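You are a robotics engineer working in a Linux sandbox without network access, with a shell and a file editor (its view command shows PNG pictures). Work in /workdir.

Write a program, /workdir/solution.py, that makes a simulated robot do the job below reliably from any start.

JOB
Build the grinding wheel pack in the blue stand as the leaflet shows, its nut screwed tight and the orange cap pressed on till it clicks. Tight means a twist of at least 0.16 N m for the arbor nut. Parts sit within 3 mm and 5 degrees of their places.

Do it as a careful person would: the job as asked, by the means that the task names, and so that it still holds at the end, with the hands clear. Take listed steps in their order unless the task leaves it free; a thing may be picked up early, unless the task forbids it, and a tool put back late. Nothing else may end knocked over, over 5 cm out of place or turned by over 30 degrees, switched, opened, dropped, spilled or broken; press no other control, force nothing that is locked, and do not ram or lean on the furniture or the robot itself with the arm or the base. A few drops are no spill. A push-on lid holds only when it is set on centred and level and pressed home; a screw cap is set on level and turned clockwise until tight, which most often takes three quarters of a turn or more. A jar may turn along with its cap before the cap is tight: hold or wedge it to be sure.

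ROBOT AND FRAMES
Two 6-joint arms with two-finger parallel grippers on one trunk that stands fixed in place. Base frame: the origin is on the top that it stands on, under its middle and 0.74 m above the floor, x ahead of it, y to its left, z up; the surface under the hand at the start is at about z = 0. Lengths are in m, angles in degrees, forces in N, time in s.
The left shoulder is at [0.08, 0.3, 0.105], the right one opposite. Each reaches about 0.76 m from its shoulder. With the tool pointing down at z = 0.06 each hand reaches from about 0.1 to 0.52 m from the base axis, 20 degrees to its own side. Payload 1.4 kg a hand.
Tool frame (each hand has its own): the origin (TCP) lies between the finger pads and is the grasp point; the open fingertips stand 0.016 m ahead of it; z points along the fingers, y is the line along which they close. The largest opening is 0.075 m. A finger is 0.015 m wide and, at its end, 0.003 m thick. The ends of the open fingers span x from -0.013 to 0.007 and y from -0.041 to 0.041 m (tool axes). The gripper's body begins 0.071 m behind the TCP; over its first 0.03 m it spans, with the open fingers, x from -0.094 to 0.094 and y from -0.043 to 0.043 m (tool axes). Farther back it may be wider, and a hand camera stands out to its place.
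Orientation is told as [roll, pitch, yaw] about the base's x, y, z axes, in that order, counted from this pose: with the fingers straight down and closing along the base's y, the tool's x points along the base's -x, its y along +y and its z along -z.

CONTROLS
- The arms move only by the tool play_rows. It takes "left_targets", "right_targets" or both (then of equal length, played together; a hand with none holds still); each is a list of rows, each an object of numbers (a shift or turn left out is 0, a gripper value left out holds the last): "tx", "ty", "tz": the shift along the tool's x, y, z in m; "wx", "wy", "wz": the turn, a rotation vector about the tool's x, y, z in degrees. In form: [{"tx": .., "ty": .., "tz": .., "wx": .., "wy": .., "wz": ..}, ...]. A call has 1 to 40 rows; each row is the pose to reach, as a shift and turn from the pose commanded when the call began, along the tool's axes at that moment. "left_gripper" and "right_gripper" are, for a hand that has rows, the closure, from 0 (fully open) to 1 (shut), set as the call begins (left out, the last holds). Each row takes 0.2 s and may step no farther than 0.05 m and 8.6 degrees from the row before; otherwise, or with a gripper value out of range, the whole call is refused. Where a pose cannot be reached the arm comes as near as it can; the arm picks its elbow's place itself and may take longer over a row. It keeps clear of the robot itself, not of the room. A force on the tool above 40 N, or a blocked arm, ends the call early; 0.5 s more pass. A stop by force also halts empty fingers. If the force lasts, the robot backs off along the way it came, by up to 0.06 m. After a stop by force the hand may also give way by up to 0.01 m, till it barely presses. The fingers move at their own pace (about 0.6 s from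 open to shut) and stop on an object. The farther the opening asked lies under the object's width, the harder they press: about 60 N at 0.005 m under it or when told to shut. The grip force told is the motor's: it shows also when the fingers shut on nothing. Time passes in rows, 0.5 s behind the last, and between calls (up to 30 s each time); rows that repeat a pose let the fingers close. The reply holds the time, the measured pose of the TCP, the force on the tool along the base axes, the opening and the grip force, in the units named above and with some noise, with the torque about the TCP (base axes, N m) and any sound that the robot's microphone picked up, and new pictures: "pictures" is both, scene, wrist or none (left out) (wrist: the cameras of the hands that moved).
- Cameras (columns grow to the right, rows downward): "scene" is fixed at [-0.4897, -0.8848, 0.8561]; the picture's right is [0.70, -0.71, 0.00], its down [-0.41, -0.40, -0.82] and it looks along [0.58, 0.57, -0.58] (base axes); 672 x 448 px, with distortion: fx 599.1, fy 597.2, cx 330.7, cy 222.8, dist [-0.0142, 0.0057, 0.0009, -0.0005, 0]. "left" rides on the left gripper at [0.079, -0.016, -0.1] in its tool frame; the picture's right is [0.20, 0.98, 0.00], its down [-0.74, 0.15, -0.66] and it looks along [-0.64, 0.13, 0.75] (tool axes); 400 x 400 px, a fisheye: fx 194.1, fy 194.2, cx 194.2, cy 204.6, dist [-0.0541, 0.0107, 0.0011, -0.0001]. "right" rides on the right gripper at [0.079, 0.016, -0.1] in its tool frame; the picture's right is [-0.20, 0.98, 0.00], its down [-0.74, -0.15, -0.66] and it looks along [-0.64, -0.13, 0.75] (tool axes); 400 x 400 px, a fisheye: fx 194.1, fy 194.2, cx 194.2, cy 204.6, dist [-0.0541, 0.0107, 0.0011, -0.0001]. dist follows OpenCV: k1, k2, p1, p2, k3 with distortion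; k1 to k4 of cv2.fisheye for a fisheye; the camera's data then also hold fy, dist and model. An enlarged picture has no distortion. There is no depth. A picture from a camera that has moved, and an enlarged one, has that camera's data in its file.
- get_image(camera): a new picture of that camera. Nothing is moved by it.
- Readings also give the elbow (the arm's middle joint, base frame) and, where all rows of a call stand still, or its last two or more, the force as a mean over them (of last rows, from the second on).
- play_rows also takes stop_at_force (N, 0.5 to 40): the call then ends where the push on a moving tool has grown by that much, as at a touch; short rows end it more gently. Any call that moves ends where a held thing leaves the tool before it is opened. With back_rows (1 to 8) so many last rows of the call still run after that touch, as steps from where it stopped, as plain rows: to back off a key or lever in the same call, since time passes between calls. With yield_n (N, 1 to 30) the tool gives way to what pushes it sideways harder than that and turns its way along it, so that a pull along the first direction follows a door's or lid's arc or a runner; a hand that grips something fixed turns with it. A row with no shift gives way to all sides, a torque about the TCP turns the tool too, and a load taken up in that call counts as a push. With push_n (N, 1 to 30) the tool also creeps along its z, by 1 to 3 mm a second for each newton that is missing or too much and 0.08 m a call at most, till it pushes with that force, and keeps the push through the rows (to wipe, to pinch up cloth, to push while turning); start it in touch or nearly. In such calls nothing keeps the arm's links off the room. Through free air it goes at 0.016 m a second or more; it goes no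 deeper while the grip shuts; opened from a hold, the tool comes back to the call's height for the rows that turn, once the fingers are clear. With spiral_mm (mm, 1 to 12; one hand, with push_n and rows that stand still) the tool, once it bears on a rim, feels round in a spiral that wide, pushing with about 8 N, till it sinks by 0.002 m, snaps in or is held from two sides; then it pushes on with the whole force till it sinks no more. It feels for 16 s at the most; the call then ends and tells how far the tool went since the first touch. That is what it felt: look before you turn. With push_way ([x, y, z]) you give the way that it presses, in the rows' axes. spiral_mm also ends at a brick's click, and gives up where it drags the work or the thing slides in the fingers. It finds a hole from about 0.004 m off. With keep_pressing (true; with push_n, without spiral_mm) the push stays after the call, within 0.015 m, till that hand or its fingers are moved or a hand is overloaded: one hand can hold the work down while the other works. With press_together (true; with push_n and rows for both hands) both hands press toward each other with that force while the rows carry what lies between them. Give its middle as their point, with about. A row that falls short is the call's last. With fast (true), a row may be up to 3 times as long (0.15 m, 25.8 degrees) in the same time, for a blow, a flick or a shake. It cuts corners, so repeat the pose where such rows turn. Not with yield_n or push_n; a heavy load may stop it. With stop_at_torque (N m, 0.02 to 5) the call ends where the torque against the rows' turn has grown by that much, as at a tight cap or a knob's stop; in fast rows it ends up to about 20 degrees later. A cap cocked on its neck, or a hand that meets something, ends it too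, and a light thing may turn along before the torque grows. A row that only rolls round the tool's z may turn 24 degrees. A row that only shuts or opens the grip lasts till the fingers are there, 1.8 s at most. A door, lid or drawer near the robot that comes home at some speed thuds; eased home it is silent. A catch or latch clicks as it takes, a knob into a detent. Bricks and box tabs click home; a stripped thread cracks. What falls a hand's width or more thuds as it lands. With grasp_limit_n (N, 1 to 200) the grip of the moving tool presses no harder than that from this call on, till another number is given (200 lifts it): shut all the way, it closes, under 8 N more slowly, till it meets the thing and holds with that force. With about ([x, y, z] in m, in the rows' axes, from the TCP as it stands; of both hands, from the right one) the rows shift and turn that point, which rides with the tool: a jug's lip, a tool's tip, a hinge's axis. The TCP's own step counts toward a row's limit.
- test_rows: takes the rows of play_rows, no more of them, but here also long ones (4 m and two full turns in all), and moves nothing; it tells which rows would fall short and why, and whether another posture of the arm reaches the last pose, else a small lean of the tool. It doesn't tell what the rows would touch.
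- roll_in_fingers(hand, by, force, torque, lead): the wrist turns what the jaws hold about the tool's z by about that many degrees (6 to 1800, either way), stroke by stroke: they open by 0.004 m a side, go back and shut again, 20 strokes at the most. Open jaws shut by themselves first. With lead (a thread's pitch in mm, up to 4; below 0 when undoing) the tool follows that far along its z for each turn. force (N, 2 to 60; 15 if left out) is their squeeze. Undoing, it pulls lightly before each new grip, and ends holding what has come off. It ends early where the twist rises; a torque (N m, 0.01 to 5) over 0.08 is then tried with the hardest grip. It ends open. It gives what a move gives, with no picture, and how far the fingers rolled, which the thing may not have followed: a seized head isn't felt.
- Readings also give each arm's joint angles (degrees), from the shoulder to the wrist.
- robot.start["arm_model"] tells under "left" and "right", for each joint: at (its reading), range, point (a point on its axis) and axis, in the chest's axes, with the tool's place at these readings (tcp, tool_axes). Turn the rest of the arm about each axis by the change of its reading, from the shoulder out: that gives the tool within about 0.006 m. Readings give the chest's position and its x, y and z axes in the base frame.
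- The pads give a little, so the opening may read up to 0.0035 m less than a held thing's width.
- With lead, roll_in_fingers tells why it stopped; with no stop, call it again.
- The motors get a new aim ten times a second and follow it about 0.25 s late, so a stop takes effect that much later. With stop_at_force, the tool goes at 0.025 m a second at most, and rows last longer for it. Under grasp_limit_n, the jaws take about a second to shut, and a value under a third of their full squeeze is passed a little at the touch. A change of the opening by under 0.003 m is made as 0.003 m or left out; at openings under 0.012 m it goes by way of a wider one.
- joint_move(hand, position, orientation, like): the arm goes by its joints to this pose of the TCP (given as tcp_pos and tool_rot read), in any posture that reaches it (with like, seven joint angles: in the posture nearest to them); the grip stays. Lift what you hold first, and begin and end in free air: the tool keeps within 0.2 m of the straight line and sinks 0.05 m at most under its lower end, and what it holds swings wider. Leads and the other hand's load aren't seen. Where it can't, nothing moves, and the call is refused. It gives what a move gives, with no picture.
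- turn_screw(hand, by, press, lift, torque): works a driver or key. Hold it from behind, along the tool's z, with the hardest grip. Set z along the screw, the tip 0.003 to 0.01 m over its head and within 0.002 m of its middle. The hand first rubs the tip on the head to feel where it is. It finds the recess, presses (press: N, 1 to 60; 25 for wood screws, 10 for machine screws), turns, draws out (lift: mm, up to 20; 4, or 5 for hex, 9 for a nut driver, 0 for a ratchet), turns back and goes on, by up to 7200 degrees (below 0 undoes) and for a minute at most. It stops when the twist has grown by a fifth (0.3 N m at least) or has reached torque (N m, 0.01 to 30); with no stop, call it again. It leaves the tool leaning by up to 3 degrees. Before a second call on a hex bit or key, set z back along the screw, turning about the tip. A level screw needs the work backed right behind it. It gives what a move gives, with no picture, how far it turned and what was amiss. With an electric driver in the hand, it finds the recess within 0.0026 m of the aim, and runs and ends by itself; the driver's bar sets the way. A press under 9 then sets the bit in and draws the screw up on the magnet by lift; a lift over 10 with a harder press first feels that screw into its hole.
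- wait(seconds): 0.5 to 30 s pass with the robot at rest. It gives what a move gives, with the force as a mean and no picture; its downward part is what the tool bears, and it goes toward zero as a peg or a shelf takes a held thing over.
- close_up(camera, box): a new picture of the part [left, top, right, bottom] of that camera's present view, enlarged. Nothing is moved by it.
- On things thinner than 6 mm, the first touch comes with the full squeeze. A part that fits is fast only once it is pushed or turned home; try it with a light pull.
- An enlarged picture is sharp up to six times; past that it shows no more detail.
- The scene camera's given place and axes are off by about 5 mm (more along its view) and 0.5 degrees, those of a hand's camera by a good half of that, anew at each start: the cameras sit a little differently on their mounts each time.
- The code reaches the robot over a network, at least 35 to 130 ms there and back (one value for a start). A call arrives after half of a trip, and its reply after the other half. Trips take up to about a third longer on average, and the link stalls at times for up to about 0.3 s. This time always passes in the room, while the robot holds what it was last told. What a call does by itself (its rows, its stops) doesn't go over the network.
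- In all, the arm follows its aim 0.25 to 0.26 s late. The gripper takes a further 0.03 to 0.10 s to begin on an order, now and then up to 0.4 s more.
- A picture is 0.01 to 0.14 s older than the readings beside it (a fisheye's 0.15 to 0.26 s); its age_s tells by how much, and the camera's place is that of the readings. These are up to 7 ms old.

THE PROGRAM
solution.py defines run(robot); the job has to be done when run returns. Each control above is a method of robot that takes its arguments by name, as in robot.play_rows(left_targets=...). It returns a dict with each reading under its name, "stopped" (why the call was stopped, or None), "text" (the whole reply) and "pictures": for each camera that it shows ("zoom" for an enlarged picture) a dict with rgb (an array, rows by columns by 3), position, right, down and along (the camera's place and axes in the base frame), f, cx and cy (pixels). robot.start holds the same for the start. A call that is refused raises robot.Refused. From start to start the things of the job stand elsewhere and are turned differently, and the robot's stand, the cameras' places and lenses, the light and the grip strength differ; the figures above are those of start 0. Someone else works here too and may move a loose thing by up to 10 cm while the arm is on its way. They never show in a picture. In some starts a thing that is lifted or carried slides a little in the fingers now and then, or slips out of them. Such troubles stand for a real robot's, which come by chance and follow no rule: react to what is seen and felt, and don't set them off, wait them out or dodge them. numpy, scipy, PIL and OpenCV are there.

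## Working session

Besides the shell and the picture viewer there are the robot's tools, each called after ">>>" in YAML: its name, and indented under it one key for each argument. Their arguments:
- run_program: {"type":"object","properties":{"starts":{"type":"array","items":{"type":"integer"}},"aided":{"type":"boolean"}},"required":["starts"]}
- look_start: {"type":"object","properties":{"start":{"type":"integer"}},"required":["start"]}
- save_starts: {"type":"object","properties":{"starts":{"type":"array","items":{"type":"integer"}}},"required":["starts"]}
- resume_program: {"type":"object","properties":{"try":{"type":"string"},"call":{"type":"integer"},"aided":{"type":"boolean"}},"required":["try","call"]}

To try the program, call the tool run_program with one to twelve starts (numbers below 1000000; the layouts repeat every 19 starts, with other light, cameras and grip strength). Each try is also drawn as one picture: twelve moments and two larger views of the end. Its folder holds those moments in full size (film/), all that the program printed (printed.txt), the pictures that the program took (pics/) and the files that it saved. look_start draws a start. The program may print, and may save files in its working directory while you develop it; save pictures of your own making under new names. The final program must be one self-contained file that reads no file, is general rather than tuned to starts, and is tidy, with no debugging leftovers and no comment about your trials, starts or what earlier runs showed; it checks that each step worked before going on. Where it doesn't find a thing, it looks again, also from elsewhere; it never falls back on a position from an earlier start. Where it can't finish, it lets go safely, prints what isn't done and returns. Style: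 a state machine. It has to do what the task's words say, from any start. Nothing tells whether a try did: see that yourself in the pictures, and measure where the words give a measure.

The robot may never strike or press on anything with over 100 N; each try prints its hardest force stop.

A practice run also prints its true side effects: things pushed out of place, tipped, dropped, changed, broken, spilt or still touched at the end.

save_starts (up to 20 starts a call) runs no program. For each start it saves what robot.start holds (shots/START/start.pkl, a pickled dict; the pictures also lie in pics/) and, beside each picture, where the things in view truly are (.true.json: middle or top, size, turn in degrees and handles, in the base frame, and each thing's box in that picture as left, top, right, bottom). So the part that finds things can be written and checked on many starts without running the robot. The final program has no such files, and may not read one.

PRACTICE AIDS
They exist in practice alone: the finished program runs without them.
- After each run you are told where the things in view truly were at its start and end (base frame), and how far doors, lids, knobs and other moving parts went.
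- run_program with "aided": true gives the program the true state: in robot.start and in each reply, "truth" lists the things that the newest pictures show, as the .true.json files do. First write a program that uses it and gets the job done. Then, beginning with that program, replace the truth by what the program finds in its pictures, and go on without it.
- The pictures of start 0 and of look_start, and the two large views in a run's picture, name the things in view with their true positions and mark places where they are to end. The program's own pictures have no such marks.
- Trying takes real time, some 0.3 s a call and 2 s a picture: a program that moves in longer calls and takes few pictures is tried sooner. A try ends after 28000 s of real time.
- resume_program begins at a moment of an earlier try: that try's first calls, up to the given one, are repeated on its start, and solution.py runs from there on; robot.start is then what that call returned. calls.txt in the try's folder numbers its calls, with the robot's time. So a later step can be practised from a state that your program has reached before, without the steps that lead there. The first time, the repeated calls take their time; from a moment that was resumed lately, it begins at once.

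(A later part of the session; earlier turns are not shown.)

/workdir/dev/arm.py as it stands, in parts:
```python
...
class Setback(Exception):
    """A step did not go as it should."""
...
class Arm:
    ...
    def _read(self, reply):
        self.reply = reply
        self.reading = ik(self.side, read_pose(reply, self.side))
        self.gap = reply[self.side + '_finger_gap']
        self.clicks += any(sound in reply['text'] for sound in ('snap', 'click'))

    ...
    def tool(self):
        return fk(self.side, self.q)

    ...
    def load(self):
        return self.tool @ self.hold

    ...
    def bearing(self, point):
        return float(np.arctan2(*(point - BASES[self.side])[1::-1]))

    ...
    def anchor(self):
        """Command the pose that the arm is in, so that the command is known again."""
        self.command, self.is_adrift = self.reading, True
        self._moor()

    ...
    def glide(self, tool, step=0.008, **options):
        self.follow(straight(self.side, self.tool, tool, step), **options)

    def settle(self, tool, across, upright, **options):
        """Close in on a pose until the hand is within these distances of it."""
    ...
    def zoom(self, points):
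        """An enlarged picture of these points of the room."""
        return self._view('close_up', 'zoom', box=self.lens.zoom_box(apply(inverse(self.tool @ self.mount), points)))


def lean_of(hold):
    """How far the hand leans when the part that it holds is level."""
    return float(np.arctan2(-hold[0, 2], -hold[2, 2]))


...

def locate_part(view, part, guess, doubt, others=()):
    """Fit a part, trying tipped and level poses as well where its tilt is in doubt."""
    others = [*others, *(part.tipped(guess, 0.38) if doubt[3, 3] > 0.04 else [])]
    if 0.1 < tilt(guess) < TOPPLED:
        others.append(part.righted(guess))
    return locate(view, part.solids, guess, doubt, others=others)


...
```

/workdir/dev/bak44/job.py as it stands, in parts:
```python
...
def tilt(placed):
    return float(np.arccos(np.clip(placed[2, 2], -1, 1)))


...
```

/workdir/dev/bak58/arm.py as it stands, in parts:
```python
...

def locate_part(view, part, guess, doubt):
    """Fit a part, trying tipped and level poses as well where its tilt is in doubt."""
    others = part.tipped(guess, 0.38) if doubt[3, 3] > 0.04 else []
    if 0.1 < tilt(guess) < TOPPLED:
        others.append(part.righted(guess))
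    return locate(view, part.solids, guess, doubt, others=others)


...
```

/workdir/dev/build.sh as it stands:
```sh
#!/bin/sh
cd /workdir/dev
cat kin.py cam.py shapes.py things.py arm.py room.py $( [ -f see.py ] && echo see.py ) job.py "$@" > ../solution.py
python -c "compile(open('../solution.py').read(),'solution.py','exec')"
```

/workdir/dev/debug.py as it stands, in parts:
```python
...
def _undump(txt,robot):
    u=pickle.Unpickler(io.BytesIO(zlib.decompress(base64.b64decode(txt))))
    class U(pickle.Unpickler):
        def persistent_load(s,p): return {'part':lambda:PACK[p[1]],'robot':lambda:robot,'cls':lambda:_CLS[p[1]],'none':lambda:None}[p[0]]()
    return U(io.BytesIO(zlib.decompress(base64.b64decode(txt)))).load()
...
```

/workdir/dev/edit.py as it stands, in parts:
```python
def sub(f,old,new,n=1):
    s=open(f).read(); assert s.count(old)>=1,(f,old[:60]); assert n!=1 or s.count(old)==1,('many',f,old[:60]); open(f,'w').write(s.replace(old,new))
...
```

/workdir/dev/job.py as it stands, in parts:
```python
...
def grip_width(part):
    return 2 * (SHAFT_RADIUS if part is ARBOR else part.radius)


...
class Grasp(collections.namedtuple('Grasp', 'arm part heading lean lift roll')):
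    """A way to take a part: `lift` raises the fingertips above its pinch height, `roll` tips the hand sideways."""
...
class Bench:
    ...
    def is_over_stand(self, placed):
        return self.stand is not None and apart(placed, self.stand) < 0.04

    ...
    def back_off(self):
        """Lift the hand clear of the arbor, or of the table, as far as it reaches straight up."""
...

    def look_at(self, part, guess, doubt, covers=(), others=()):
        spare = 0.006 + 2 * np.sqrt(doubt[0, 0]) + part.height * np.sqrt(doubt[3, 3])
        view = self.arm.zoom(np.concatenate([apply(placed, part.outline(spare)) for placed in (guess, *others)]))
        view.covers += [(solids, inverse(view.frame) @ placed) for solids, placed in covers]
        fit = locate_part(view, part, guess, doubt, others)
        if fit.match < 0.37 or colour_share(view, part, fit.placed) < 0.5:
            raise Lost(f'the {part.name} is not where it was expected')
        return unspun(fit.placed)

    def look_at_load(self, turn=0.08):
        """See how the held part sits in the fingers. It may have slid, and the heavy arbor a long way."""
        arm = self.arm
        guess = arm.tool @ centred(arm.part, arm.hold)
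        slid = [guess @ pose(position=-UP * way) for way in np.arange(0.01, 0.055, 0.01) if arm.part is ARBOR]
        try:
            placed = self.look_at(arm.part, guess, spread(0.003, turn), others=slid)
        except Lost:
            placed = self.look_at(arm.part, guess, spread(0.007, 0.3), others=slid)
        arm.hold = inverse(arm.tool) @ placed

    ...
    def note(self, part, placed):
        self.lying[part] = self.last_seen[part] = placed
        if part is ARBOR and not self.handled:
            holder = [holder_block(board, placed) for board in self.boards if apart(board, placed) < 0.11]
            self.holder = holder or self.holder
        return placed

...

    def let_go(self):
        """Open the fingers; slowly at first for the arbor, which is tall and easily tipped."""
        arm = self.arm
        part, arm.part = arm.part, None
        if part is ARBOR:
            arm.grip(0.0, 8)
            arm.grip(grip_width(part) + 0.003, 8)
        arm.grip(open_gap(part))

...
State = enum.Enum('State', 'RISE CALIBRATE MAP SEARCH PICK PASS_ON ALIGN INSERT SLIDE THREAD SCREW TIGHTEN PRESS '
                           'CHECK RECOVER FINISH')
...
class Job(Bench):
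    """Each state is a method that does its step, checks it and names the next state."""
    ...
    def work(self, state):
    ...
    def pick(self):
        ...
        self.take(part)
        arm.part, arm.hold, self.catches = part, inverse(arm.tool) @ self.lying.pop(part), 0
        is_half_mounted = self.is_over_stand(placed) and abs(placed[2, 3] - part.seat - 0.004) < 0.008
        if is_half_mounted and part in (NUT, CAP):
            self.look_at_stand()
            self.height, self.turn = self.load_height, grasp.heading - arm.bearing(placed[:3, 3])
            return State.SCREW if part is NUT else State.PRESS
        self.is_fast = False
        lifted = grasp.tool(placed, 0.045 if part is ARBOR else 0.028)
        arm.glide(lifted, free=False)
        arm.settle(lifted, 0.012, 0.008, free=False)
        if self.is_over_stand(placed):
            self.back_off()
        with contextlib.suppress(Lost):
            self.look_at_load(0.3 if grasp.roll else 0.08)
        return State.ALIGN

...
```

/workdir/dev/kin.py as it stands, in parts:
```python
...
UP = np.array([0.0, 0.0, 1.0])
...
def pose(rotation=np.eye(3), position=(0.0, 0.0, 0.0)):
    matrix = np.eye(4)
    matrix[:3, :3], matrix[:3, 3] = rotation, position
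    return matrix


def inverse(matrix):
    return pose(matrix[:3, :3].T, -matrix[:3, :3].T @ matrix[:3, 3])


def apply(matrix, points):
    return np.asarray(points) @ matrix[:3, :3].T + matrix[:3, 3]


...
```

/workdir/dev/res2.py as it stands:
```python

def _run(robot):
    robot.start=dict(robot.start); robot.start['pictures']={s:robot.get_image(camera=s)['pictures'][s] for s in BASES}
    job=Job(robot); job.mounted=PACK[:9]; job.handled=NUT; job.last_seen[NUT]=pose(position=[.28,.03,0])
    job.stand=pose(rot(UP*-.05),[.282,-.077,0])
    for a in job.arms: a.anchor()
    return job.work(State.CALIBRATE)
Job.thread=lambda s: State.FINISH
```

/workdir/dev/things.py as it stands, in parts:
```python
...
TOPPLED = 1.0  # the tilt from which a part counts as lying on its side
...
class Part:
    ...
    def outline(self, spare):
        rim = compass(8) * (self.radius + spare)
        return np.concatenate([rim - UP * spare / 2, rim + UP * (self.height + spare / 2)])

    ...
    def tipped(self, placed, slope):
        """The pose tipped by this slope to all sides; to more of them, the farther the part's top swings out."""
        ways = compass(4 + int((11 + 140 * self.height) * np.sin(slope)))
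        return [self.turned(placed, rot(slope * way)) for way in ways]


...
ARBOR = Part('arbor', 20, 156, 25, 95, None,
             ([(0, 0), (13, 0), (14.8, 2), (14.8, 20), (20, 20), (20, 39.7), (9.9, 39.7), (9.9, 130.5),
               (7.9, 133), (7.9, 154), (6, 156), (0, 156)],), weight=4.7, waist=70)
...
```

View /tmp/a.png

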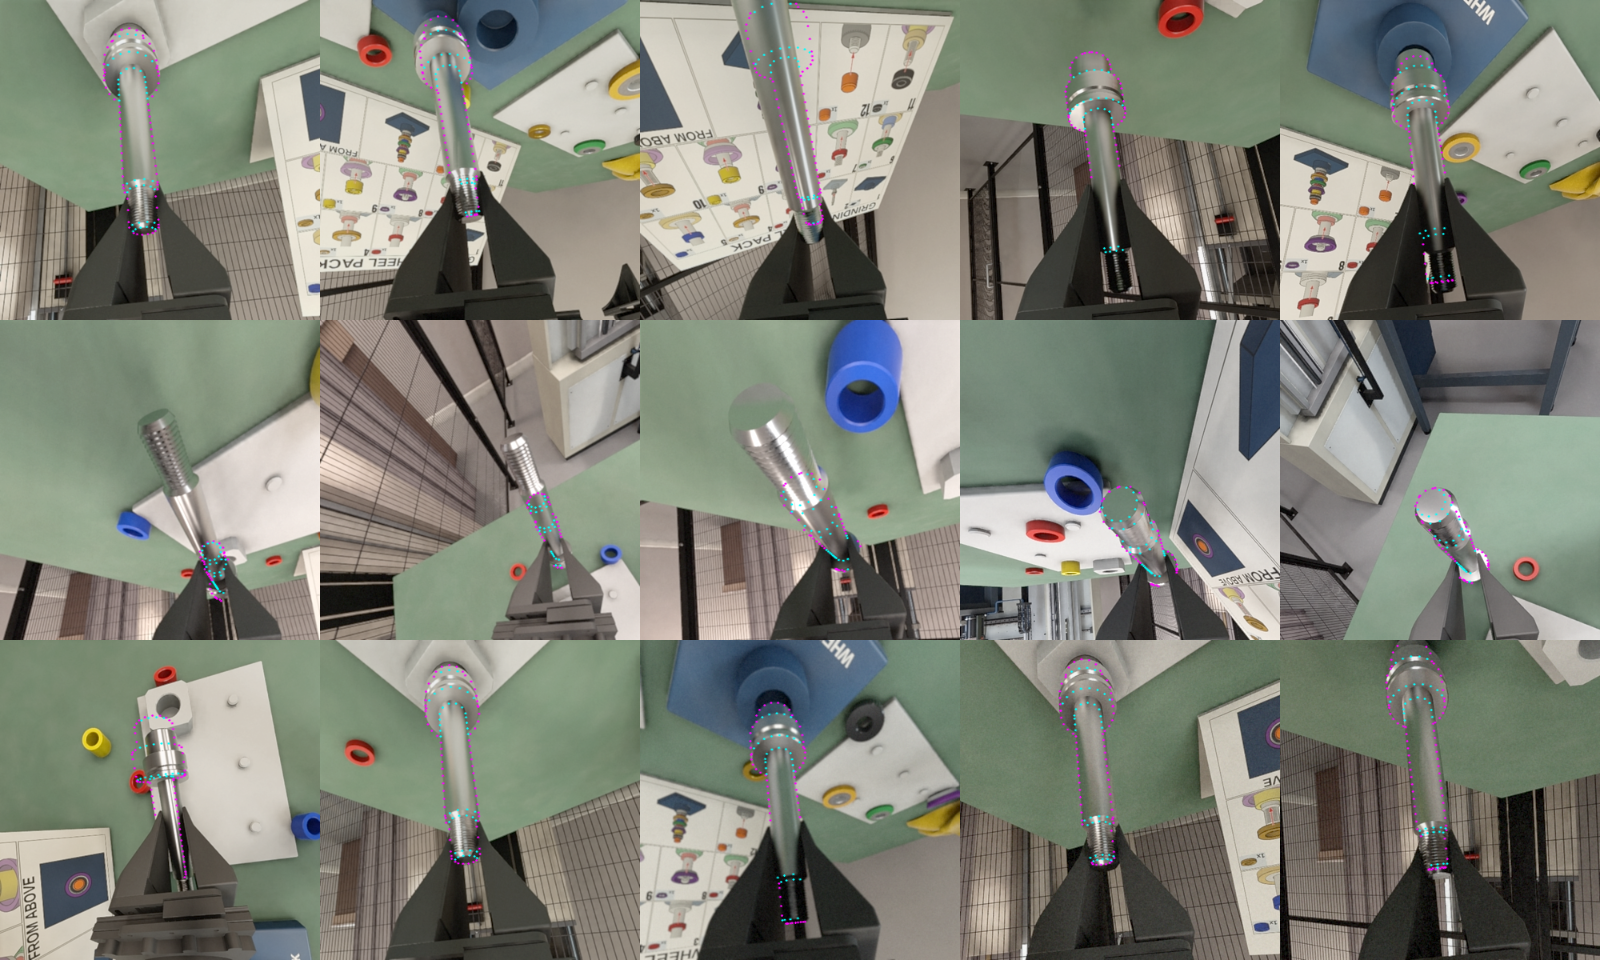

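```bash
cd /workdir; grep -B7 -A22 "fit#88 " runs/048_start14/log.txt | cut -c1-200; echo; grep -B7 -A3 "fit#93 " runs/055_start123/log.txt | cut -c1-200; cat dev/room.py
```

```text
[94 162s]     move r 11 miss [-1.4 -2.   1.   0.1 -0.2 -0.5] lead [-0.2 -1.1  1.3 -1.7 -0.8 -0.8] F [ 3.9 -1.5  3. ] T [0.01, 0.13, -0.13] z 125.4
[95 162s]   fit#87 arbor m 0.65 at [ 302.  -448.4    7.9] tilt 1.5 moved [-0.4  1.6 -0.2  0.6  0.8 -0. ] | vs truth [-9.1 -2.7 -1.1] tilt 0
[95 162s]     colour arbor 0.98
[95 162s]   note arbor [ 302.  -448.4    7.9]
[96 164s]     move r 1 miss [ 0.1  0.1 -0.5 -0.2 -0.1  0.2] lead [ 0.7  1.   0.3 -1.3  1.   1.1] F [-2.1 -0.8  1.6] T [0.08, 0.08, 0.12] z 119.7
[97 166s]     grip (0.0,) gap 19.1 50.0
[98 168s]     move r 6 miss [ 4.6 -3.   2.7 -0.8 -1.2 -0.3] lead [ 0.6  0.8 -1.2  2.5  0.8  0.7] F [ -5.4   1.3 -11. ] T [-0.09, -0.21, 0.07] z 167.9
[99 168s]   fit#88 arbor m 0.32 at [ 308.7 -452.8   57. ] tilt 2.5 moved [-0.9 -0.6 -0.1  0.2 -2.5  0.2] | vs truth [-1.3 -9.3 31.9] tilt 3
[100 168s]   fit#89 arbor m 0.40 at [ 283.7 -433.4   61.2] tilt 25.7 moved [-25.9  18.8   4.1  16.3  20.7  -0.2] | vs truth [  4.2 -11.2  28.4] tilt 3
[100 168s]     colour arbor 0.96
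[100 168s] == recover arbor
[101 170s]     grip (0.05,) gap 49.7 0.1
[102 172s]     move r 3 miss [ 0.1 -0.1  0.1 -0.1 -0.1 -0. ] lead [ 0.5  0.9 -1.5  1.2  0.7  0.6] F [-4.6  0.5 -5. ] T [-0.04, -0.14, 0.08] z 200.1
[102 172s] == map arbor
[103 174s]     move r 5 miss [ 0.3  0.1 -0.2 -0.3  0.1 -0.1] lead [-0.8 -0.9 -1.6  1.2 -1.3 -1. ] F [ 1.7  1.3 -4.1] T [-0.09, -0.03, -0.12] z 249.8
[104 179s]     move l 18 miss [-1.9 -1.8  0.7 -0.3  0.2  0.3] lead [-0.3  0.7  0.7  1.5  0.  -0.1] F [0.8 0.  2.1] T [-0.12, -0.02, -0.01] z 220.7
[106 182s]     move l 7 miss [-3.1  2.9 -1.3  0.1  0.3  0.2] lead [ 0.2  0.9 -0.2  1.3 -0.9  0.6] F [-2.9  0.4 -2.1] T [-0.13, -0.06, 0.04] z 218.7
[108 184s]     move l 7 miss [-1.4 -1.1 -0.3  0.3  0.3 -1. ] lead [ 0.7  0.8 -1.5 -0.6 -0.8 -0.1] F [-4.2 -1.9 -5.2] T [-0.05, 0.07, -0.04] z 219.7
[110 186s]     move l 4 miss [ 0.5  1.5  1.5  0.3 -0.1 -0.2] lead [ 0.3 -1.1 -1.  -1.5  0.  -0.9] F [ 0.4 -1.6 -2.5] T [-0.04, 0.12, -0.04] z 251.5
[111 189s]     move r 5 miss [-0.3  1.4 -2.5  0.4  0.2 -0.1] lead [-0.7  0.8  0.6  1.2 -1.2 -1.1] F [0.7 0.9 0.5] T [-0.12, 0.02, -0.09] z 217.5
[113 191s]     move r 7 miss [-0.7  0.3 -1.5  0.4  0.1  0.1] lead [ 1.   0.8 -1.8  1.1 -0.7 -0.7] F [-4.8  0.7 -5.5] T [-0.08, -0.02, -0.05] z 218.5
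[115 194s]     move r 7 miss [-0.1  1.6  1.8 -0.  -0.3  0. ] lead [ 0.4  0.6 -1.4  0.9  1.   0.6] F [-4.5 -2.  -6.6] T [0.06, -0.07, 0.1] z 221.8
[117 197s]     move r 7 miss [-0.   0.  -0.   0.3  0.3 -0.3] lead [ 0.9  0.7  0.9 -0.1 -0.3 -1. ] F [ 1.2 -1.   3. ] T [-0.02, 0.04, -0.06] z 220.0
[119 200s]     move r 7 miss [-0.   1.  -1.  -0.4 -0.   0.3] lead [ 0.6 -0.6  1.  -1.   0.9 -0.8] F [2.4 1.6 3.6] T [-0.03, 0.13, -0.02] z 219.0
[120 200s]   fit#90 other m 0.73 at [257.4 108.2  -1.2] tilt 0.1 moved [-2.6 -5.8 -1.2 -0.   0.1  0.4] 
[120 200s]   fit#91 other m 0.79 at [254.9 109.2  -1.8] tilt 0.1 moved [-5.1 -4.8 -1.8  0.   0.1  0.8] 
[120 200s]   fit#92 other m 0.53 at [251.8 108.4  -0.8] tilt 0.1 moved [-8.2 -5.6 -0.8  0.1  0.   0.8] 
[120 200s]   fit#93 other m 0.00 at [260. 114.   0.] tilt 0.0 moved [-0.  0.  0.  0.  0.  0.] 
[120 200s]   fit#94 other m 0.00 at [260. 114.   0.] tilt 0.0 moved [-0. -0.  0.  0.  0.  0.] 
[120 200s]   fit#95 other m 0.27 at [253.  112.8  -0.1] tilt 0.0 moved [-7.  -1.2 -0.1  0.   0.  -1.2] 

[93 161s]     move r 11 miss [ 0.4 -0.5  1.4  0.  -0.3  0.1] lead [-0.4  0.2  0.7 -1.1 -1.1 -0.5] F [1.9 0.7 3.7] T [-0.05, 0.15, -0.11] z 123.4
[94 161s]   fit#92 arbor m 0.58 at [ 373.7 -387.2    5.2] tilt 0.3 moved [ 0.8  0.7 -0.5  0.  -0.3  0. ] | vs truth [ 7.8 -2.8 -3.8] tilt 0
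[94 161s]     colour arbor 0.99
[94 161s]   note arbor [ 373.7 -387.2    5.2]
[95 163s]     move r 1 miss [-0.4 -0.5  0.6 -0.   0.1  0.1] lead [ 0.7  0.5  0.9 -1.3  0.4  0.9] F [ 0.6 -2.   2.3] T [0.04, 0.15, 0.1] z 118.1
[96 165s]     grip (0.0,) gap 19.2 56.0
[97 167s]     move r 6 miss [ 5.5 -0.9  1.5 -0.2 -1.4 -0. ] lead [ 0.6  1.  -1.   3.   1.3 -0.4] F [-5.5  0.8 -9.2] T [0.04, -0.27, -0.03] z 164.0
[98 167s]   fit#93 arbor m 0.27 at [ 386.2 -382.1   56.4] tilt 0.8 moved [3.9 6.2 5.1 0.6 2.2 1.9] | vs truth [27.2  0.8 32.4] tilt 3
[99 167s]   fit#94 arbor m 0.40 at [ 380.2 -389.2   48.2] tilt 18.4 moved [-2.  -0.9 -3.1 11.7 16.   1.1] | vs truth [ 39.9 -21.   20.2] tilt 3
[99 167s]     colour arbor 0.97
[99 167s] == align arbor


# ---------------------------------------------------------------- keeping clear of things

Block = collections.namedtuple('Block', 'placed half is_round')


def cuboid(placed, low, high):
    low, high = np.array(low), np.array(high)
    return Block(placed @ pose(position=(low + high) / 2), (high - low) / 2, False)


def column(placed, radius, low, high):
    return cuboid(placed, [-radius, -radius, low], [radius, radius, high])._replace(is_round=True)


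def gap_to(block, point):
    return float(np.linalg.norm(np.maximum(np.abs(apply(inverse(block.placed), point)) - block.half, 0)))


def top(block):
    return block.placed[2, 3] + np.abs(block.placed[2, :3]) @ block.half


def ball_row(start, end, radius, count):
    return np.column_stack([np.linspace(start, end, count), np.full(count, radius)])


def hand_balls(side, gap):
    """Balls (x, y, z, radius) that cover the hand, the more loosely the farther they are from the fingertips."""
    balls = [ball_row([85, 20 if side == 'right' else -20, -112], [10, 0, -120], 21, 4),
             ball_row([-44, 0, -125], [-44, 0, -170], 44, 2)]
    balls += [ball_row([-84, y, z], [0, y, z], 14, 5) for y in (-33, -11, 11, 33) for z in (-83, -100)]
    for z, thick, radius in ((16, 3, 0), (12, 3.5, 0.5), (6, 4.5, 1.5), (-2, 6, 3),
                             (-12, 8, 4), (-25, 13, 5), (-40, 19, 5), (-58, 26, 5)):
        for y in np.outer([1, -1], 500 * gap + np.array([radius, thick])).ravel():
            balls.append(ball_row([7, y, z], [z - 20, y, z], radius, min(6, 2 + (16 - z) // 4)))
    return np.concatenate(balls) / 1000


def load_balls(part, hold):
    if part is ARBOR:
        balls = ball_row(UP * 0.018, UP * 0.14, 0.02, 7)
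    else:
        rim = compass(8) * (part.radius - part.height / 3) + UP * part.height / 2
        balls = np.column_stack([rim, np.full(8, part.height / 2)])
    return move_balls(hold, balls)


def move_balls(placed, balls):
    return np.column_stack([apply(placed, balls[:, :3]), balls[:, 3]])


LINK_BALLS = [ball_row([0.02, 0, 0.25], [0.02, 0, 0.369], 0.05, 3),
              ball_row([0.06, 0, 0.42], [0.265, 0, 0.429], 0.047, 6),
              ball_row([0.31, 0, 0.36], [0.34, 0, 0.355], 0.042, 2)]
SURROUNDINGS = [cuboid(np.eye(4), [-1, -2, -1], [2, 2, 0]), column(np.eye(4), 0.048, 0, 0.1),
                column(pose(rot([0, -0.31, 0]), UP * 0.08), 0.028, 0, 0.7)]
SURROUNDINGS += [column(pose(position=base), 0.055, 0, 0.123) for base in BASES.values()]
SURROUNDINGS += [cuboid(pose(position=base), [-0.06, -0.092, 0], [0.036, 0.092, 0.05]) for base in BASES.values()]


class Space:
    """The free space of one arm among these blocks."""

    def __init__(self, side, blocks, hand):
        self.side, self.hand = side, hand
        self.into = np.array([inverse(block.placed)[:3] for block in blocks])
        self.half = np.array([block.half for block in blocks])[:, :, None]
        self.is_round = np.array([block.is_round for block in blocks])

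    def clearance(self, q):
        return self.gaps(q).min() if margin(q) > 0.05 else -1.0

    def gaps(self, q):
        """The arm's distance to each block, and last the hand's distance to its own upper arm."""
        frames = chain(self.side, q)
        hand = move_balls(frames[-1] @ TOOL_AT_ZERO, self.hand)
        shoulder, elbow = apply(frames[1], JOINT_POINTS[1:3])
        upper, away = elbow - shoulder, hand[:, :3] - shoulder
        away -= np.outer(np.clip(away @ upper / (upper @ upper), 0, 1), upper)
        off_own_arm = (np.linalg.norm(away, axis=1) - hand[:, 3]).min() - 0.042
        return np.append(self.distances(np.concatenate([hand, *map(move_balls, frames[1:], LINK_BALLS)])), off_own_arm)

    def distances(self, balls):
        local = np.abs(self.into[:, :, :3] @ balls[:, :3].T + self.into[:, :, 3:])
        local[self.is_round, 0] = np.hypot(local[self.is_round, 0], local[self.is_round, 1])
        local[self.is_round, 1] = 0.0
        beyond = local - self.half
        outside = np.maximum(beyond, 0)
        distance = np.sqrt((outside * outside).sum(1)) + np.minimum(beyond.max(1), 0)
        return (distance - balls[:, 3]).min(1)

    def room_at(self, tool):
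        return self.clearance(ik(self.side, tool))

    def _stopovers(self, q):
        tool = fk(self.side, q)
        poses = [raised(tool, lift) for lift in (0.03, 0.08, 0.14)]
        poses.append(pose(tool_axes(q[0], 0.55), [*tool[:2, 3], 0.23]))
        poses += [pose(tool_axes(q[0], 0.5), BASES[self.side] + level(q[0]) * out + UP * height)
                  for out, height in ((0.22, 0.14), (0.25, 0.25), (0.35, 0.26))]
        scattered = [near for near in np.random.default_rng(0).normal(q, 0.3, (100, 6))
                     if 0.08 < fk(self.side, near)[2, 3] < 0.3]
        return [way for way in [*(ik(self.side, tool) for tool in poses), *scattered] if self.clearance(way) > 0.012]

    def route(self, start, goal):
        """Joint angles that lead from start to goal, by the shortest free way over some stopovers."""
        ends = np.array([fk(self.side, q)[:3, 3] for q in (start, goal)])
        rooms = np.array([np.minimum(gaps, max(gaps.min(), 0.0)) - 0.002 for gaps in map(self.gaps, (start, goal))])

        def is_free(first, last):
            """The farther from both ends of the route, the more room is asked for."""
            for q in joint_line(self.side, first, last, 0.012, 0.1):
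                away = np.linalg.norm(fk(self.side, q)[:3, 3] - ends, axis=1, keepdims=True)
                if np.any(self.gaps(q) < np.minimum(0.02, (rooms + 0.1 * away).min(0))):
                    return False
            return True

        if is_free(start, goal):
            return joint_line(self.side, start, goal, 0.03, 0.09)
        nodes = np.array([start, goal, *(way for q in (start, goal, (start + goal) / 2) for way in self._stopovers(q))])
        lengths = np.linalg.norm((nodes[:, None] - nodes) * [1, 1, 1, 0.5, 0.3, 0.2], axis=2) + 0.1
        queue, reached = [(0.0, 0.0, [0])], set()
        while queue:
            _, gone, way = heapq.heappop(queue)
            if way[-1] in reached or len(way) > 1 and not is_free(*nodes[way[-2:]]):
                continue
            if way[-1] == 1:
                return [q for a, b in zip(way, way[1:]) for q in joint_line(self.side, nodes[a], nodes[b], 0.03, 0.09)]
            reached.add(way[-1])
            for node, length in enumerate(gone + lengths[way[-1]]):
                heapq.heappush(queue, (length + lengths[node, 1], length, way + [node]))
        raise NoWay('there is no free way')


def grasp_pose(part, heading, lean, lift=0.0):
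    """The tool's pose in the frame of a part that it holds with the fingers' lowest corner just short of the axis."""
    axes = tool_axes(heading, lean)
    corner = axes @ [0.007, 0.0, 0.016]
    return pose(axes, UP * (part.pinch + lift) - level(heading) * np.interp(lean, [0, 0.7], [0.005, 0.001]) - corner)


def board_blocks(placed):
    pegs = [column(placed @ pose(position=peg), 0.01, -0.01, 0.005) for peg in PEGS]
    return [cuboid(placed, [-0.0875, -0.13, -0.01], [0.0875, 0.13, BOARD_TOP]), *pegs]


def holder_block(board, arbor):
    """The holder on the board that the arbor stands in."""
    return cuboid(pose(board[:3, :3], arbor[:3, 3] * [1, 1, 0]), [-0.03, -0.03, 0], [0.03, 0.03, 0.029])


def leaflet_blocks(placed):
    """The leaflet, whose front foot has its middle at `placed`, and the fence behind it."""
    return [cuboid(placed, [0, -0.21, -0.01], [0.19, 0.21, 0.015]), cuboid(unspun(placed), [0.26, -2, -1], [1, 2, 1]),
            cuboid(placed @ pose(rot([0, np.arctan(0.5), 0])), [0, -0.21, 0], [0.03, 0.21, 0.3])]


def part_blocks(part, placed):
    if part is ARBOR:
        return [column(placed, part.radius, 0, 0.04), column(placed, SHAFT_RADIUS, 0, part.height)]
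    return [column(placed, part.radius, 0, part.height)]


def stand_blocks(placed, mounted):
    """The stand, what is mounted on it, and the fences to both sides of it."""
    blocks = [cuboid(placed, [-0.07, -0.07, 0], [0.07, 0.07, 0.02]), column(placed, 0.03, 0, SOCKET_TOP)]
    blocks += [cuboid(unspun(placed), [-1, low, -1], [1, low + 1, 1])
               for low in (TABLE_HALF_WIDTH, -TABLE_HALF_WIDTH - 1)]
    return blocks + [column(placed, block.half[0], 0, top(block)) for part in mounted
                     for block in part_blocks(part, raised(placed, part.seat))]
```

```bash
cd /workdir/dev; python - <<'EOF'
from edit import *
sub('arm.py','''def locate_part(view, part, guess, doubt, others=()):
    """Fit a part, trying tipped and level poses as well where its tilt is in doubt."""
    others = [*others, *(part.tipped(guess, 0.38) if doubt[3, 3] > 0.04 else [])]
''','''def locate_part(view, part, guess, doubt):
    """Fit a part, trying tipped and level poses as well where its tilt is in doubt."""
    others = part.tipped(guess, 0.38) if doubt[3, 3] > 0.04 else []
''')
sub('job.py','''    def look_at(self, part, guess, doubt, covers=(), others=()):
        spare = 0.006 + 2 * np.sqrt(doubt[0, 0]) + part.height * np.sqrt(doubt[3, 3])
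        view = self.arm.zoom(np.concatenate([apply(placed, part.outline(spare)) for placed in (guess, *others)]))
''','''    def look_at(self, part, guess, doubt, covers=(), slide=0.0):
        """The pose of a part that should be about at `guess`, or up to `slide` farther down its own axis."""
        guesses = [guess @ pose(position=-UP * way) for way in np.arange(0.0, slide + 0.001, 0.008)]
        spare = 0.006 + 2 * np.sqrt(doubt[0, 0]) + part.height * np.sqrt(doubt[3, 3])
        view = self.arm.zoom(np.concatenate([apply(placed, part.outline(spare)) for placed in guesses]))
''')
sub('job.py','fit = locate_part(view, part, guess, doubt, others)','fit = max((locate_part(view, part, placed, doubt) for placed in guesses), key=lambda fit: fit.match)')
sub('job.py','''        slid = [guess @ pose(position=-UP * way) for way in np.arange(0.01, 0.055, 0.01) if arm.part is ARBOR]
''','''        slide = 0.032 if arm.part is ARBOR and lean_of(arm.hold) > 0 and tilt(guess) < TOPPLED else 0.0
''')
sub('job.py','others=slid','slide=slide',2)
sub('job.py','''        lifted = grasp.tool(placed, 0.045 if part is ARBOR else 0.028)
        arm.glide(lifted, free=False)
        arm.settle(lifted, 0.012, 0.008, free=False)
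        if self.is_over_stand(placed):
            self.back_off()
''','''        self.lift(grasp, placed)
''')
sub('job.py','''    def let_go(self):
''','''    def lift(self, grasp, placed):
        """Lift the gripped part clear of where it lay. An arbor that slides down to its thread is set back."""
        arm, part = self.arm, grasp.part
        lifted = grasp.tool(placed, 0.045 if part is ARBOR else 0.028)
        arm.glide(lifted, free=False)
        arm.settle(lifted, 0.012, 0.008, free=False)
        if part is ARBOR and arm.gap < grip_width(part) - 0.004:
            arm.glide(grasp.tool(placed, 0.028), 0.004, free=False)
            self.let_go()
            self.note(part, placed)
            raise Setback('the arbor slid in the fingers')
        if self.is_over_stand(placed):
            self.back_off()

    def let_go(self):
''')
EOF
cat edit.py; grep -n "slide=slide" job.py; python - <<'EOF'
import pickle
S=pickle.load(open('/workdir/runs/055_start123/states.pkl','rb')); print([(k,v[0]) for k,v in S.items() if 80<k<110])
EOF
grep "grasp" ../runs/055_start123/log.txt | head -2
```

```text
def sub(f,old,new,n=1):
    s=open(f).read(); assert s.count(old)>=1,(f,old[:60]); assert n!=1 or s.count(old)==1,('many',f,old[:60]); open(f,'w').write(s.replace(old,new))
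def between(f,a,b,new):
    s=open(f).read(); i=s.index(a); j=s.index(b,i) if b else len(s); open(f,'w').write(s[:i]+new+s[j:])
180:            placed = self.look_at(arm.part, guess, spread(0.003, turn), slide=slide)
182:            placed = self.look_at(arm.part, guess, spread(0.007, 0.3), slide=slide)
[(86, 'pick'), (99, 'pass_on'), (107, 'pick')]
[86 151s]   grasp right turn 0 lean 30 lift 0.0 0.0
[90 156s]   grasp right turn 0 lean 30 lift 0.0 0.0
```

```bash
cd /workdir/dev; python - <<'EOF'
from edit import *
import pickle
sub('job.py','''        slide = 0.032 if arm.part is ARBOR and lean_of(arm.hold) > 0 and tilt(guess) < TOPPLED else 0.0
''','''        slide = 0.032 if arm.part is ARBOR and 0 < lean_of(arm.hold) < 0.9 and tilt(guess) < TOPPLED else 0.0
''')
sub('job.py','''It may have slid, and the heavy arbor a long way."""''','''It may have slid; the heavy arbor, while it hangs, a long way."""''')
S=pickle.load(open('/workdir/runs/055_start123/states.pkl','rb'))
open('res2.py','w').write(f"""
def _run(robot):
    job=_undump({S[86][1]!r},robot)
    for a in job.arms: a._read(robot.start)
    arm=job.arm=job.arms[1]; job.arms[0].anchor()
    arm.command=arm.reading+np.radians([.7,.5,.9,-1.3,.4,.9])
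    placed=pose(position=[.3737,-.3872,.0052]); job.lying.pop(ARBOR); job.handled=ARBOR
    arm.part,arm.hold=ARBOR,inverse(arm.tool)@placed
    try: job.lift(Grasp(arm,ARBOR,arm.bearing(placed[:3,3]),np.radians(30),0.,0.),placed); state=State.ALIGN
    except Setback as e: print('SB',e); job.failed,job.trouble,state=State.PICK,e,State.RECOVER
    return job.work(state)
Job.slide=lambda s: State.FINISH
""")
EOF
./build.sh debug.py res2.py
```

```text
(no output)
```

>>> resume_program:
  try: "055_start123"
  call: 96
  aided: true

```text
start 123: the program ran to its end; ended at 270 s after 61 calls; force stops 0; side effects: none; picture: runs/059_start123/film.png
truly, at the start (base frame, m): arbor stand middle [0.282, -0.077, 0.023], turned -93.0 degrees; grinding arbor middle [0.366, -0.384, 0.087], turned -85.0 degrees; red spacer middle [0.237, -0.308, 0.013], turned 51.0 degrees; gold flat wheel middle [0.377, 0.117, 0.013], turned -180.0 degrees; blue spacer middle [0.337, -0.251, 0.016], turned -146.0 degrees; green bevel wheel middle [0.379, 0.245, 0.014], turned -95.0 degrees; red spacer middle [0.236, -0.381, 0.013], turned 136.0 degrees; purple cup wheel middle [0.283, 0.303, 0.015], turned 177.0 degrees; yellow spacer middle [0.154, -0.5, 0.011], turned -125.0 degrees; brass washer middle [0.396, -0.034, 0.004], turned -89.0 degrees; arbor nut middle [0.263, 0.031, 0.012], turned -92.0 degrees; thread cap middle [0.403, -0.202, 0.013], turned 46.0 degrees; spacer board middle [0.316, -0.303, 0.015], turned -85.0 degrees; wheel board middle [0.33, 0.164, 0.007], turned -95.0 degrees; duster middle [0.286, 0.442, 0.023], its own corners [[0.331, 0.48, 0.001], [0.387, 0.384, 0.002], [0.283, 0.456, 0.058], [0.262, 0.545, 0.001]], 23% lying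 open; leaflet middle [0.572, -0.095, 0.133], turned -91.0 degrees
truly, at the end (base frame, m): arbor stand middle [0.282, -0.077, 0.023], turned -93.0 degrees; grinding arbor middle [0.282, -0.077, 0.103], turned -27.0 degrees; red spacer middle [0.235, -0.308, 0.013], turned 51.0 degrees; gold flat wheel middle [0.377, 0.117, 0.013], turned -180.0 degrees; blue spacer middle [0.336, -0.251, 0.016], turned -147.0 degrees; green bevel wheel middle [0.379, 0.245, 0.014], turned -95.0 degrees; red spacer middle [0.178, 0.005, 0.005], turned -39.0 degrees; purple cup wheel middle [0.283, 0.303, 0.015], turned 177.0 degrees; yellow spacer middle [0.154, -0.5, 0.011], turned -125.0 degrees; brass washer middle [0.396, -0.034, 0.004], turned -89.0 degrees; arbor nut middle [0.263, 0.031, 0.012], turned -92.0 degrees; duster middle [0.286, 0.442, 0.023], its own corners [[0.331, 0.48, 0.001], [0.387, 0.384, 0.002], [0.283, 0.456, 0.058], [0.262, 0.545, 0.001]], 23% lying open; spacer board middle [0.315, -0.303, 0.015], turned -85.0 degrees; wheel board middle [0.33, 0.164, 0.007], turned -95.0 degrees
SB the arbor slid in the fingers
Not done (too many attempts): first red spacer, gold flat wheel, blue spacer, green bevel wheel, second red spacer, purple cup wheel, yellow spacer, brass washer, arbor nut, orange cap
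calls 61 cpu 8
```

```bash
cd /workdir; grep -v colour runs/059_start123/log.txt | head -50 | cut -c1-190; cat tw.py; python tw.py '05[1259]*' | head -40
```

```text
[2 168s]     move r 6 miss [ 5.5 -2.3  0.7 -0.1 -1.5 -0.2] lead [-0.4  0.7 -1.1  3.3 -0.7 -0.5] F [-3.3  2.6 -9.1] T [-0.05, -0.24, -0.13] z 163.3
[3 170s]     move r 5 miss [ 6.2 -2.1  5.4 -0.3 -1.6  0.1] lead [ 0.7 -1.2  1.5 -0.   1.4 -0.3] F [ 5.4 -2.4 -0.7] T [0.12, 0.05, 0.0] z 150.9
[4 172s]     grip (0.0, 8) gap 12.9 9.5
[5 173s]     grip (0.023, 8) gap 23.0 0.1
[6 175s]     grip (0.05,) gap 50.0 0.0
[6 175s]   note arbor [ 373.7 -387.2    5.2]
[6 175s] == recover arbor
[7 177s]     move r 4 miss [-2.   0.7 -1.  -0.1  0.1 -0. ] lead [ 0.5  1.1 -1.4  1.3  1.  -0.3] F [-5.   1.4 -4.7] T [0.02, -0.11, 0.02] z 199.0
[7 177s] == pick arbor
[7 177s]   grasp right turn 0 lean 30 lift 0.0 0.0
[9 179s]     move r 1 miss [-2.7  0.3 -0.4 -0.1  0.1  0. ] lead [ 0.6  1.2 -1.4  1.2 -0.6  0.8] F [-5.2  2.6 -4.5] T [-0.06, -0.07, 0.01] z 205.9
[10 179s]   fit#0 arbor m 0.57 at [ 374.3 -387.9    6. ] tilt 1.1 moved [ 0.6 -0.7 -2.  -0.7 -0.8  0. ] | vs truth [ 8.2 -3.  -3. ] tilt 0
[10 179s]   note arbor [ 374.3 -387.9    6. ]
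[10 179s]   grasp right turn 0 lean 30 lift 0.0 0.0
[12 180s]     move r 1 miss [-0.8 -2.2  1.  -0.2  0.2 -0.2] lead [ 0.9 -1.3  1.1 -1.5  1.   1. ] F [ 4.1 -3.5  4.1] T [0.07, 0.11, 0.08] z 205.3
[13 184s]     move r 11 miss [ 1.1  0.2 -0.  -0.2 -0.3  0.2] lead [ 0.8  0.3  0.9 -1.1 -1.   1.1] F [ 1.1 -0.8  2.7] T [-0.05, 0.11, 0.03] z 122.3
[14 184s]   fit#1 arbor m 0.55 at [ 372.5 -386.7    8. ] tilt 0.6 moved [-1.9  1.2  2.   0.4  0.4 -0.1] | vs truth [ 6.8 -2.3 -1. ] tilt 0
[14 184s]   note arbor [ 372.5 -386.7    8. ]
[15 185s]     move r 1 miss [-0.6 -1.8  1.  -0.4 -0.2 -0.3] lead [-0.5  1.2 -0.   1.3 -1.4  1.2] F [-2.3  1.8  0.6] T [-0.12, -0.06, 0.04] z 121.3
[16 187s]     move r 1 miss [-1.9  0.1 -2.6  0.1  0.8 -0.3] lead [ 0.8  0.9 -1.   0.9 -1.6  1. ] F [-4.3 -0.2 -3.3] T [-0.12, -0.07, 0.02] z 117.7
[17 188s]     move r 1 miss [-0.   1.2 -1.3  0.4  0.4  0.2] lead [ 0.7 -1.5 -0.9 -1.5 -1.3 -0.5] F [ 0.6 -0.6 -3.2] T [-0.06, 0.1, -0.1] z 119.1
[18 189s]     move r 1 miss [ 0.6 -0.3  2.3 -0.2 -0.3  0.3] lead [ 0.3 -1.4  0.8 -1.6  1.2 -0.1] F [ 3.7 -0.4  1.1] T [0.15, 0.07, 0.0] z 122.7
[19 191s]     move r 1 miss [ 1.4 -0.4  2.7 -0.4 -0.5  0.2] lead [ 0.4  0.3  1.  -1.4  1.1  1.2] F [ 0.2 -0.3  2. ] T [0.1, 0.05, 0.1] z 123.0
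[20 192s]     move r 1 miss [ 0.3 -2.4  1.4 -0.2 -0.3 -0.4] lead [-0.2  1.1  1.1  0.7 -0.5  1.2] F [0.8 1.3 3.7] T [-0.1, -0.08, -0.03] z 121.8
[21 194s]     grip (0.0,) gap 19.2 56.0
[22 197s]     move r 6 miss [-1.2 -0.2 -0.3  0.2 -0.  -0.3] lead [ 1.   1.1 -1.3  1.2  1.3 -0.6] F [-6.4 -0.4 -9.1] T [0.07, -0.13, -0.02] z 165.0
[23 197s]   fit#2 arbor m 0.69 at [ 366.8 -385.5   51.3] tilt 1.8 moved [-2.6  0.3 -0.1  0.6  1.7 -0. ] | vs truth [ 7.1 -2.3 -1.7] tilt 1
[23 197s]   fit#3 arbor m 0.68 at [ 366.8 -385.4   51.2] tilt 2.0 moved [-2.7  0.4  7.8  0.7  1.9 -0.2] | vs truth [ 7.3 -2.4 -1.8] tilt 1
[23 197s]   fit#4 arbor m 0.43 at [ 365.7 -385.9   27.7] tilt 1.9 moved [-3.8 -0.1 -7.7  0.2  1.9 -0.4] | vs truth [  6.3  -2.3 -25.3] tilt 1
[23 197s]   fit#5 arbor m 0.44 at [ 367.5 -386.3   24.2] tilt 2.4 moved [-2.  -0.6 -3.3  0.7  2.4 -0.4] | vs truth [  8.6  -3.4 -28.9] tilt 1
[23 197s]   fit#6 arbor m 0.47 at [ 368.9 -386.9   21.4] tilt 3.2 moved [-0.6 -1.2  1.9  1.1  3.1 -0. ] | vs truth [ 11.   -4.5 -31.8] tilt 1
[23 197s] == align arbor
[24 202s]     move r 13 miss [-1.1 -2.2  0.9 -0.2 -0.1 -0.3] lead [ 0.8  1.3  0.7 -1.5 -1.4 -0.5] F [-0.4 -1.2 -1.2] T [-0.14, 0.07, -0.13] z 177.5
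[25 203s]     move r 1 miss [-1.1 -0.6  0.8 -0.1 -0.2 -0.2] lead [ 0.5  1.4  0.7 -1.5 -1.6 -0.7] F [ 1.1 -1.8 -1.3] T [-0.08, 0.1, -0.06] z 171.4
[26 203s]   fit#7 arbor m 0.61 at [284.1 -78.9  58. ] tilt 0.9 moved [ 0.5 -0.5  0.3  0.2 -0.6  0. ] | vs truth [ 3.9 -0.   0. ] tilt 2
[26 203s]   fit#8 arbor m 0.61 at [284.1 -78.8  57.9] tilt 0.5 moved [ 0.4 -0.4  8.1  0.1 -0.3 -0.2] | vs truth [ 4.3  0.3 -0.1] tilt 2
[26 203s]   fit#9 arbor m 0.41 at [283.5 -76.7  39.6] tilt 6.8 moved [-0.1  1.7 -2.2 -3.7  5.9 -0.1] | vs truth [ 12.2   7.5 -18.9] tilt 2
[26 203s]   fit#10 arbor m 0.32 at [287.1 -76.4  37.6] tilt 3.7 moved [ 3.4  2.   3.8  1.9 -3.  -0.1] | vs truth [  3.8   0.2 -20.5] tilt 2
[26 203s]   fit#11 arbor m 0.37 at [287.8 -79.7  24.8] tilt 2.7 moved [ 4.  -1.3 -1.  -2.5  1.  -0. ] | vs truth [  9.7   2.9 -33.3] tilt 2
[27 203s]   fit#12 stand m 0.80 at [284.3 -76.2  -0.8] tilt 0.3 moved [-0.3  1.6 -0.8  0.3  0.   0.1] 
[27 203s] == insert arbor
[28 206s]     move r 2 miss [-0.7 -0.2  0.1  0.2  0.1  0.2] lead [-0.6  1.6  0.6 -1.5 -1.2 -0.6] F [-1.6  1.4 -0.8] T [-0.08, 0.09, -0.12] z 162.7
[29 206s]   fit#13 stand m 0.80 at [284.6 -76.8  -0.6] tilt 0.3 moved [ 0.4 -0.5 -0.6  0.3  0.  -0.1] 
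[30 207s]     move r 1 miss [ 0.6 -0.4 -2.6 -0.4  0.2  0. ] lead [-0.5  1.2 -0.9 -1.3  1.1  1. ] F [-3.6 -2.1 -6.1] T [0.02, 0.09, 0.06] z 160.1
[31 207s]   fit#14 stand m 0.82 at [285.2 -76.9  -0.6] tilt 0.2 moved [ 0.6 -0.1 -0.6  0.2 -0.  -0. ] 
[32 210s]     move r 8 miss [ 0.   0.7  1.  -0.1 -0.1  0. ] lead [ 0.6 -1.3  1.  -1.7  0.8  0.9] F [ 5.8  3.  -0.3] T [-0.08, 0.14, 0.1] z 139.8
[33 212s]     grip (0.0, 8) gap 19.6 8.5
[34 213s]     grip (0.023, 8) gap 23.6 0.0
[35 215s]     grip (0.05,) gap 50.5 0.2
[35 215s] == check arbor
import sys,glob,re
for d in sorted(glob.glob('/workdir/runs/'+sys.argv[1])):
    L=open(d+'/log.txt').read().split('\n'); o=[]; prev=None
    for l in L:
        if '== tighten' in l: o.append('|T')
        if '== screw' in l: o.append('|S')
        m=re.search(r'twist push (\S+) Tz (\S+) z (\S+).*?(?:rel (\S+))?$',l)
        if m:
            rel=float(m[4]) if m[4] else None
            dr='' if prev is None or rel is None else '/%d'%((prev-rel+90)%360-90); prev=rel
            o.append('%d%s'%(round(float(m[2])*100),dr))
    print(d.split('start')[1],len(o),' '.join(o[-int(sys.argv[2]) if sys.argv[2:] else -13:]))
73 26 18/110 19/109 15/110 10/108 13/109 12/109 16/111 25/69 23/2 |T 9/-1 32/12 36/0
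75 26 14/109 10/112 8/110 17/110 13/110 11/110 12/110 27/55 26/2 |T 13/0 36/8 42/4
76 26 10/110 12/110 13/109 8/110 13/109 9/110 14/111 20/60 25/0 |T 7/0 32/11 37/1
77 26 15/109 12/110 18/111 11/109 14/111 13/111 11/109 24/56 24/1 |T 9/0 37/12 39/-1
78 26 11/111 13/110 12/111 16/110 13/111 15/107 14/110 26/58 28/1 |T 14/0 37/7 36/6
79 26 16/109 15/109 13/110 13/111 16/109 13/109 12/111 27/66 26/2 |T 10/-1 39/11 42/3
80 30 13/88 12/89 16/91 13/90 14/90 11/90 13/90 22/79 21/2 |T 7/0 37/11 33/2
81 26 13/98 10/109 14/110 13/110 10/110 16/110 14/110 26/75 18/2 |T 8/0 31/7 32/5
82 26 10/110 13/111 13/110 14/110 13/110 9/110 10/109 30/59 23/1 |T 14/0 35/8 36/4
83 30 12/90 12/89 10/90 14/92 15/89 15/91 13/90 29/68 27/2 |T 11/1 37/7 37/4
84 28 14/109 16/109 12/111 13/109 11/109 26/69 16/2 24/0 29/0 |T 8/0 33/9 43/2
76 37 35/8 41/4 |S 19/-1 17/0 25/1 24/0 14/0 17/0 |T 9/0 32/0 37/-1
85 37 35/10 37/1 |S 23/1 22/0 22/-1 19/1 21/0 24/-1 |T 8/1 30/-1 33/1
86 38 38/4 |S 25/0 25/-1 28/1 27/0 29/0 26/0 28/-1 |T 6/1 33/-1 36/1
116 26 17/110 19/110 15/110 16/110 14/109 17/110 17/109 25/62 29/2 |T 13/-1 42/8 43/4
123 26 13/109 14/108 12/109 13/109 16/110 14/109 12/109 25/76 25/2 |T 10/0 35/11 36/1
123 0 
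```

```bash
cd /workdir; cat runs/054_start114/printed.txt runs/053_start110/printed.txt; grep -h "twist of" runs/05[34]*/printed.txt | awk '{print $9}' | sort | xargs; grep -n "def screw" -A16 dev/job.py
```

```text
Setback with the purple cup wheel: the purple cup wheel is not where it was expected
The nut was turned with a twist of 0.06 N m.
Setback with the arbor nut: the arbor nut does not sit right
The nut was turned with a twist of 0.27 N m.
The wheel pack is built, and its cap has clicked.
The nut was turned with a twist of 0.02 N m.
The nut was turned with a twist of 0.25 N m.
The wheel pack is built, and its cap has clicked.
0.02 0.06 0.21 0.22 0.23 0.24 0.24 0.24 0.24 0.25 0.25 0.26 0.26 0.27 0.27 0.27 0.27 0.27 0.28 0.28 0.28 0.31 0.33 0.33
639:    def screw(self):
640-        """Run the nut down, stroke by stroke, until two strokes in a row go harder than the free ones."""
641-        first, last = self.stroke()
642-        turns_to_go = (self.height - NUT.seat) / THREAD_PITCH
643-        felt = []
644-        while len(felt) * (first - last) < 2 * np.pi * (1.2 * turns_to_go + 1.5):
645-            if self.turn < first:
646-                self.regrip_nut(first)
647-            self.height = max(NUT.seat, self.height - THREAD_PITCH * (first - last) / (2 * np.pi))
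648-            felt.append(self.twist(last, push=10))
649-            self.twist(last)
650-            if len(felt) > 2 and min(felt[-2:]) > np.percentile(felt, 25) + 0.06:
651-                break
652-        return State.TIGHTEN
653-
654-    def tighten(self):
655-        """Turn the nut while pushing the arbor into its socket, whose friction holds it until the nut is tight.
```

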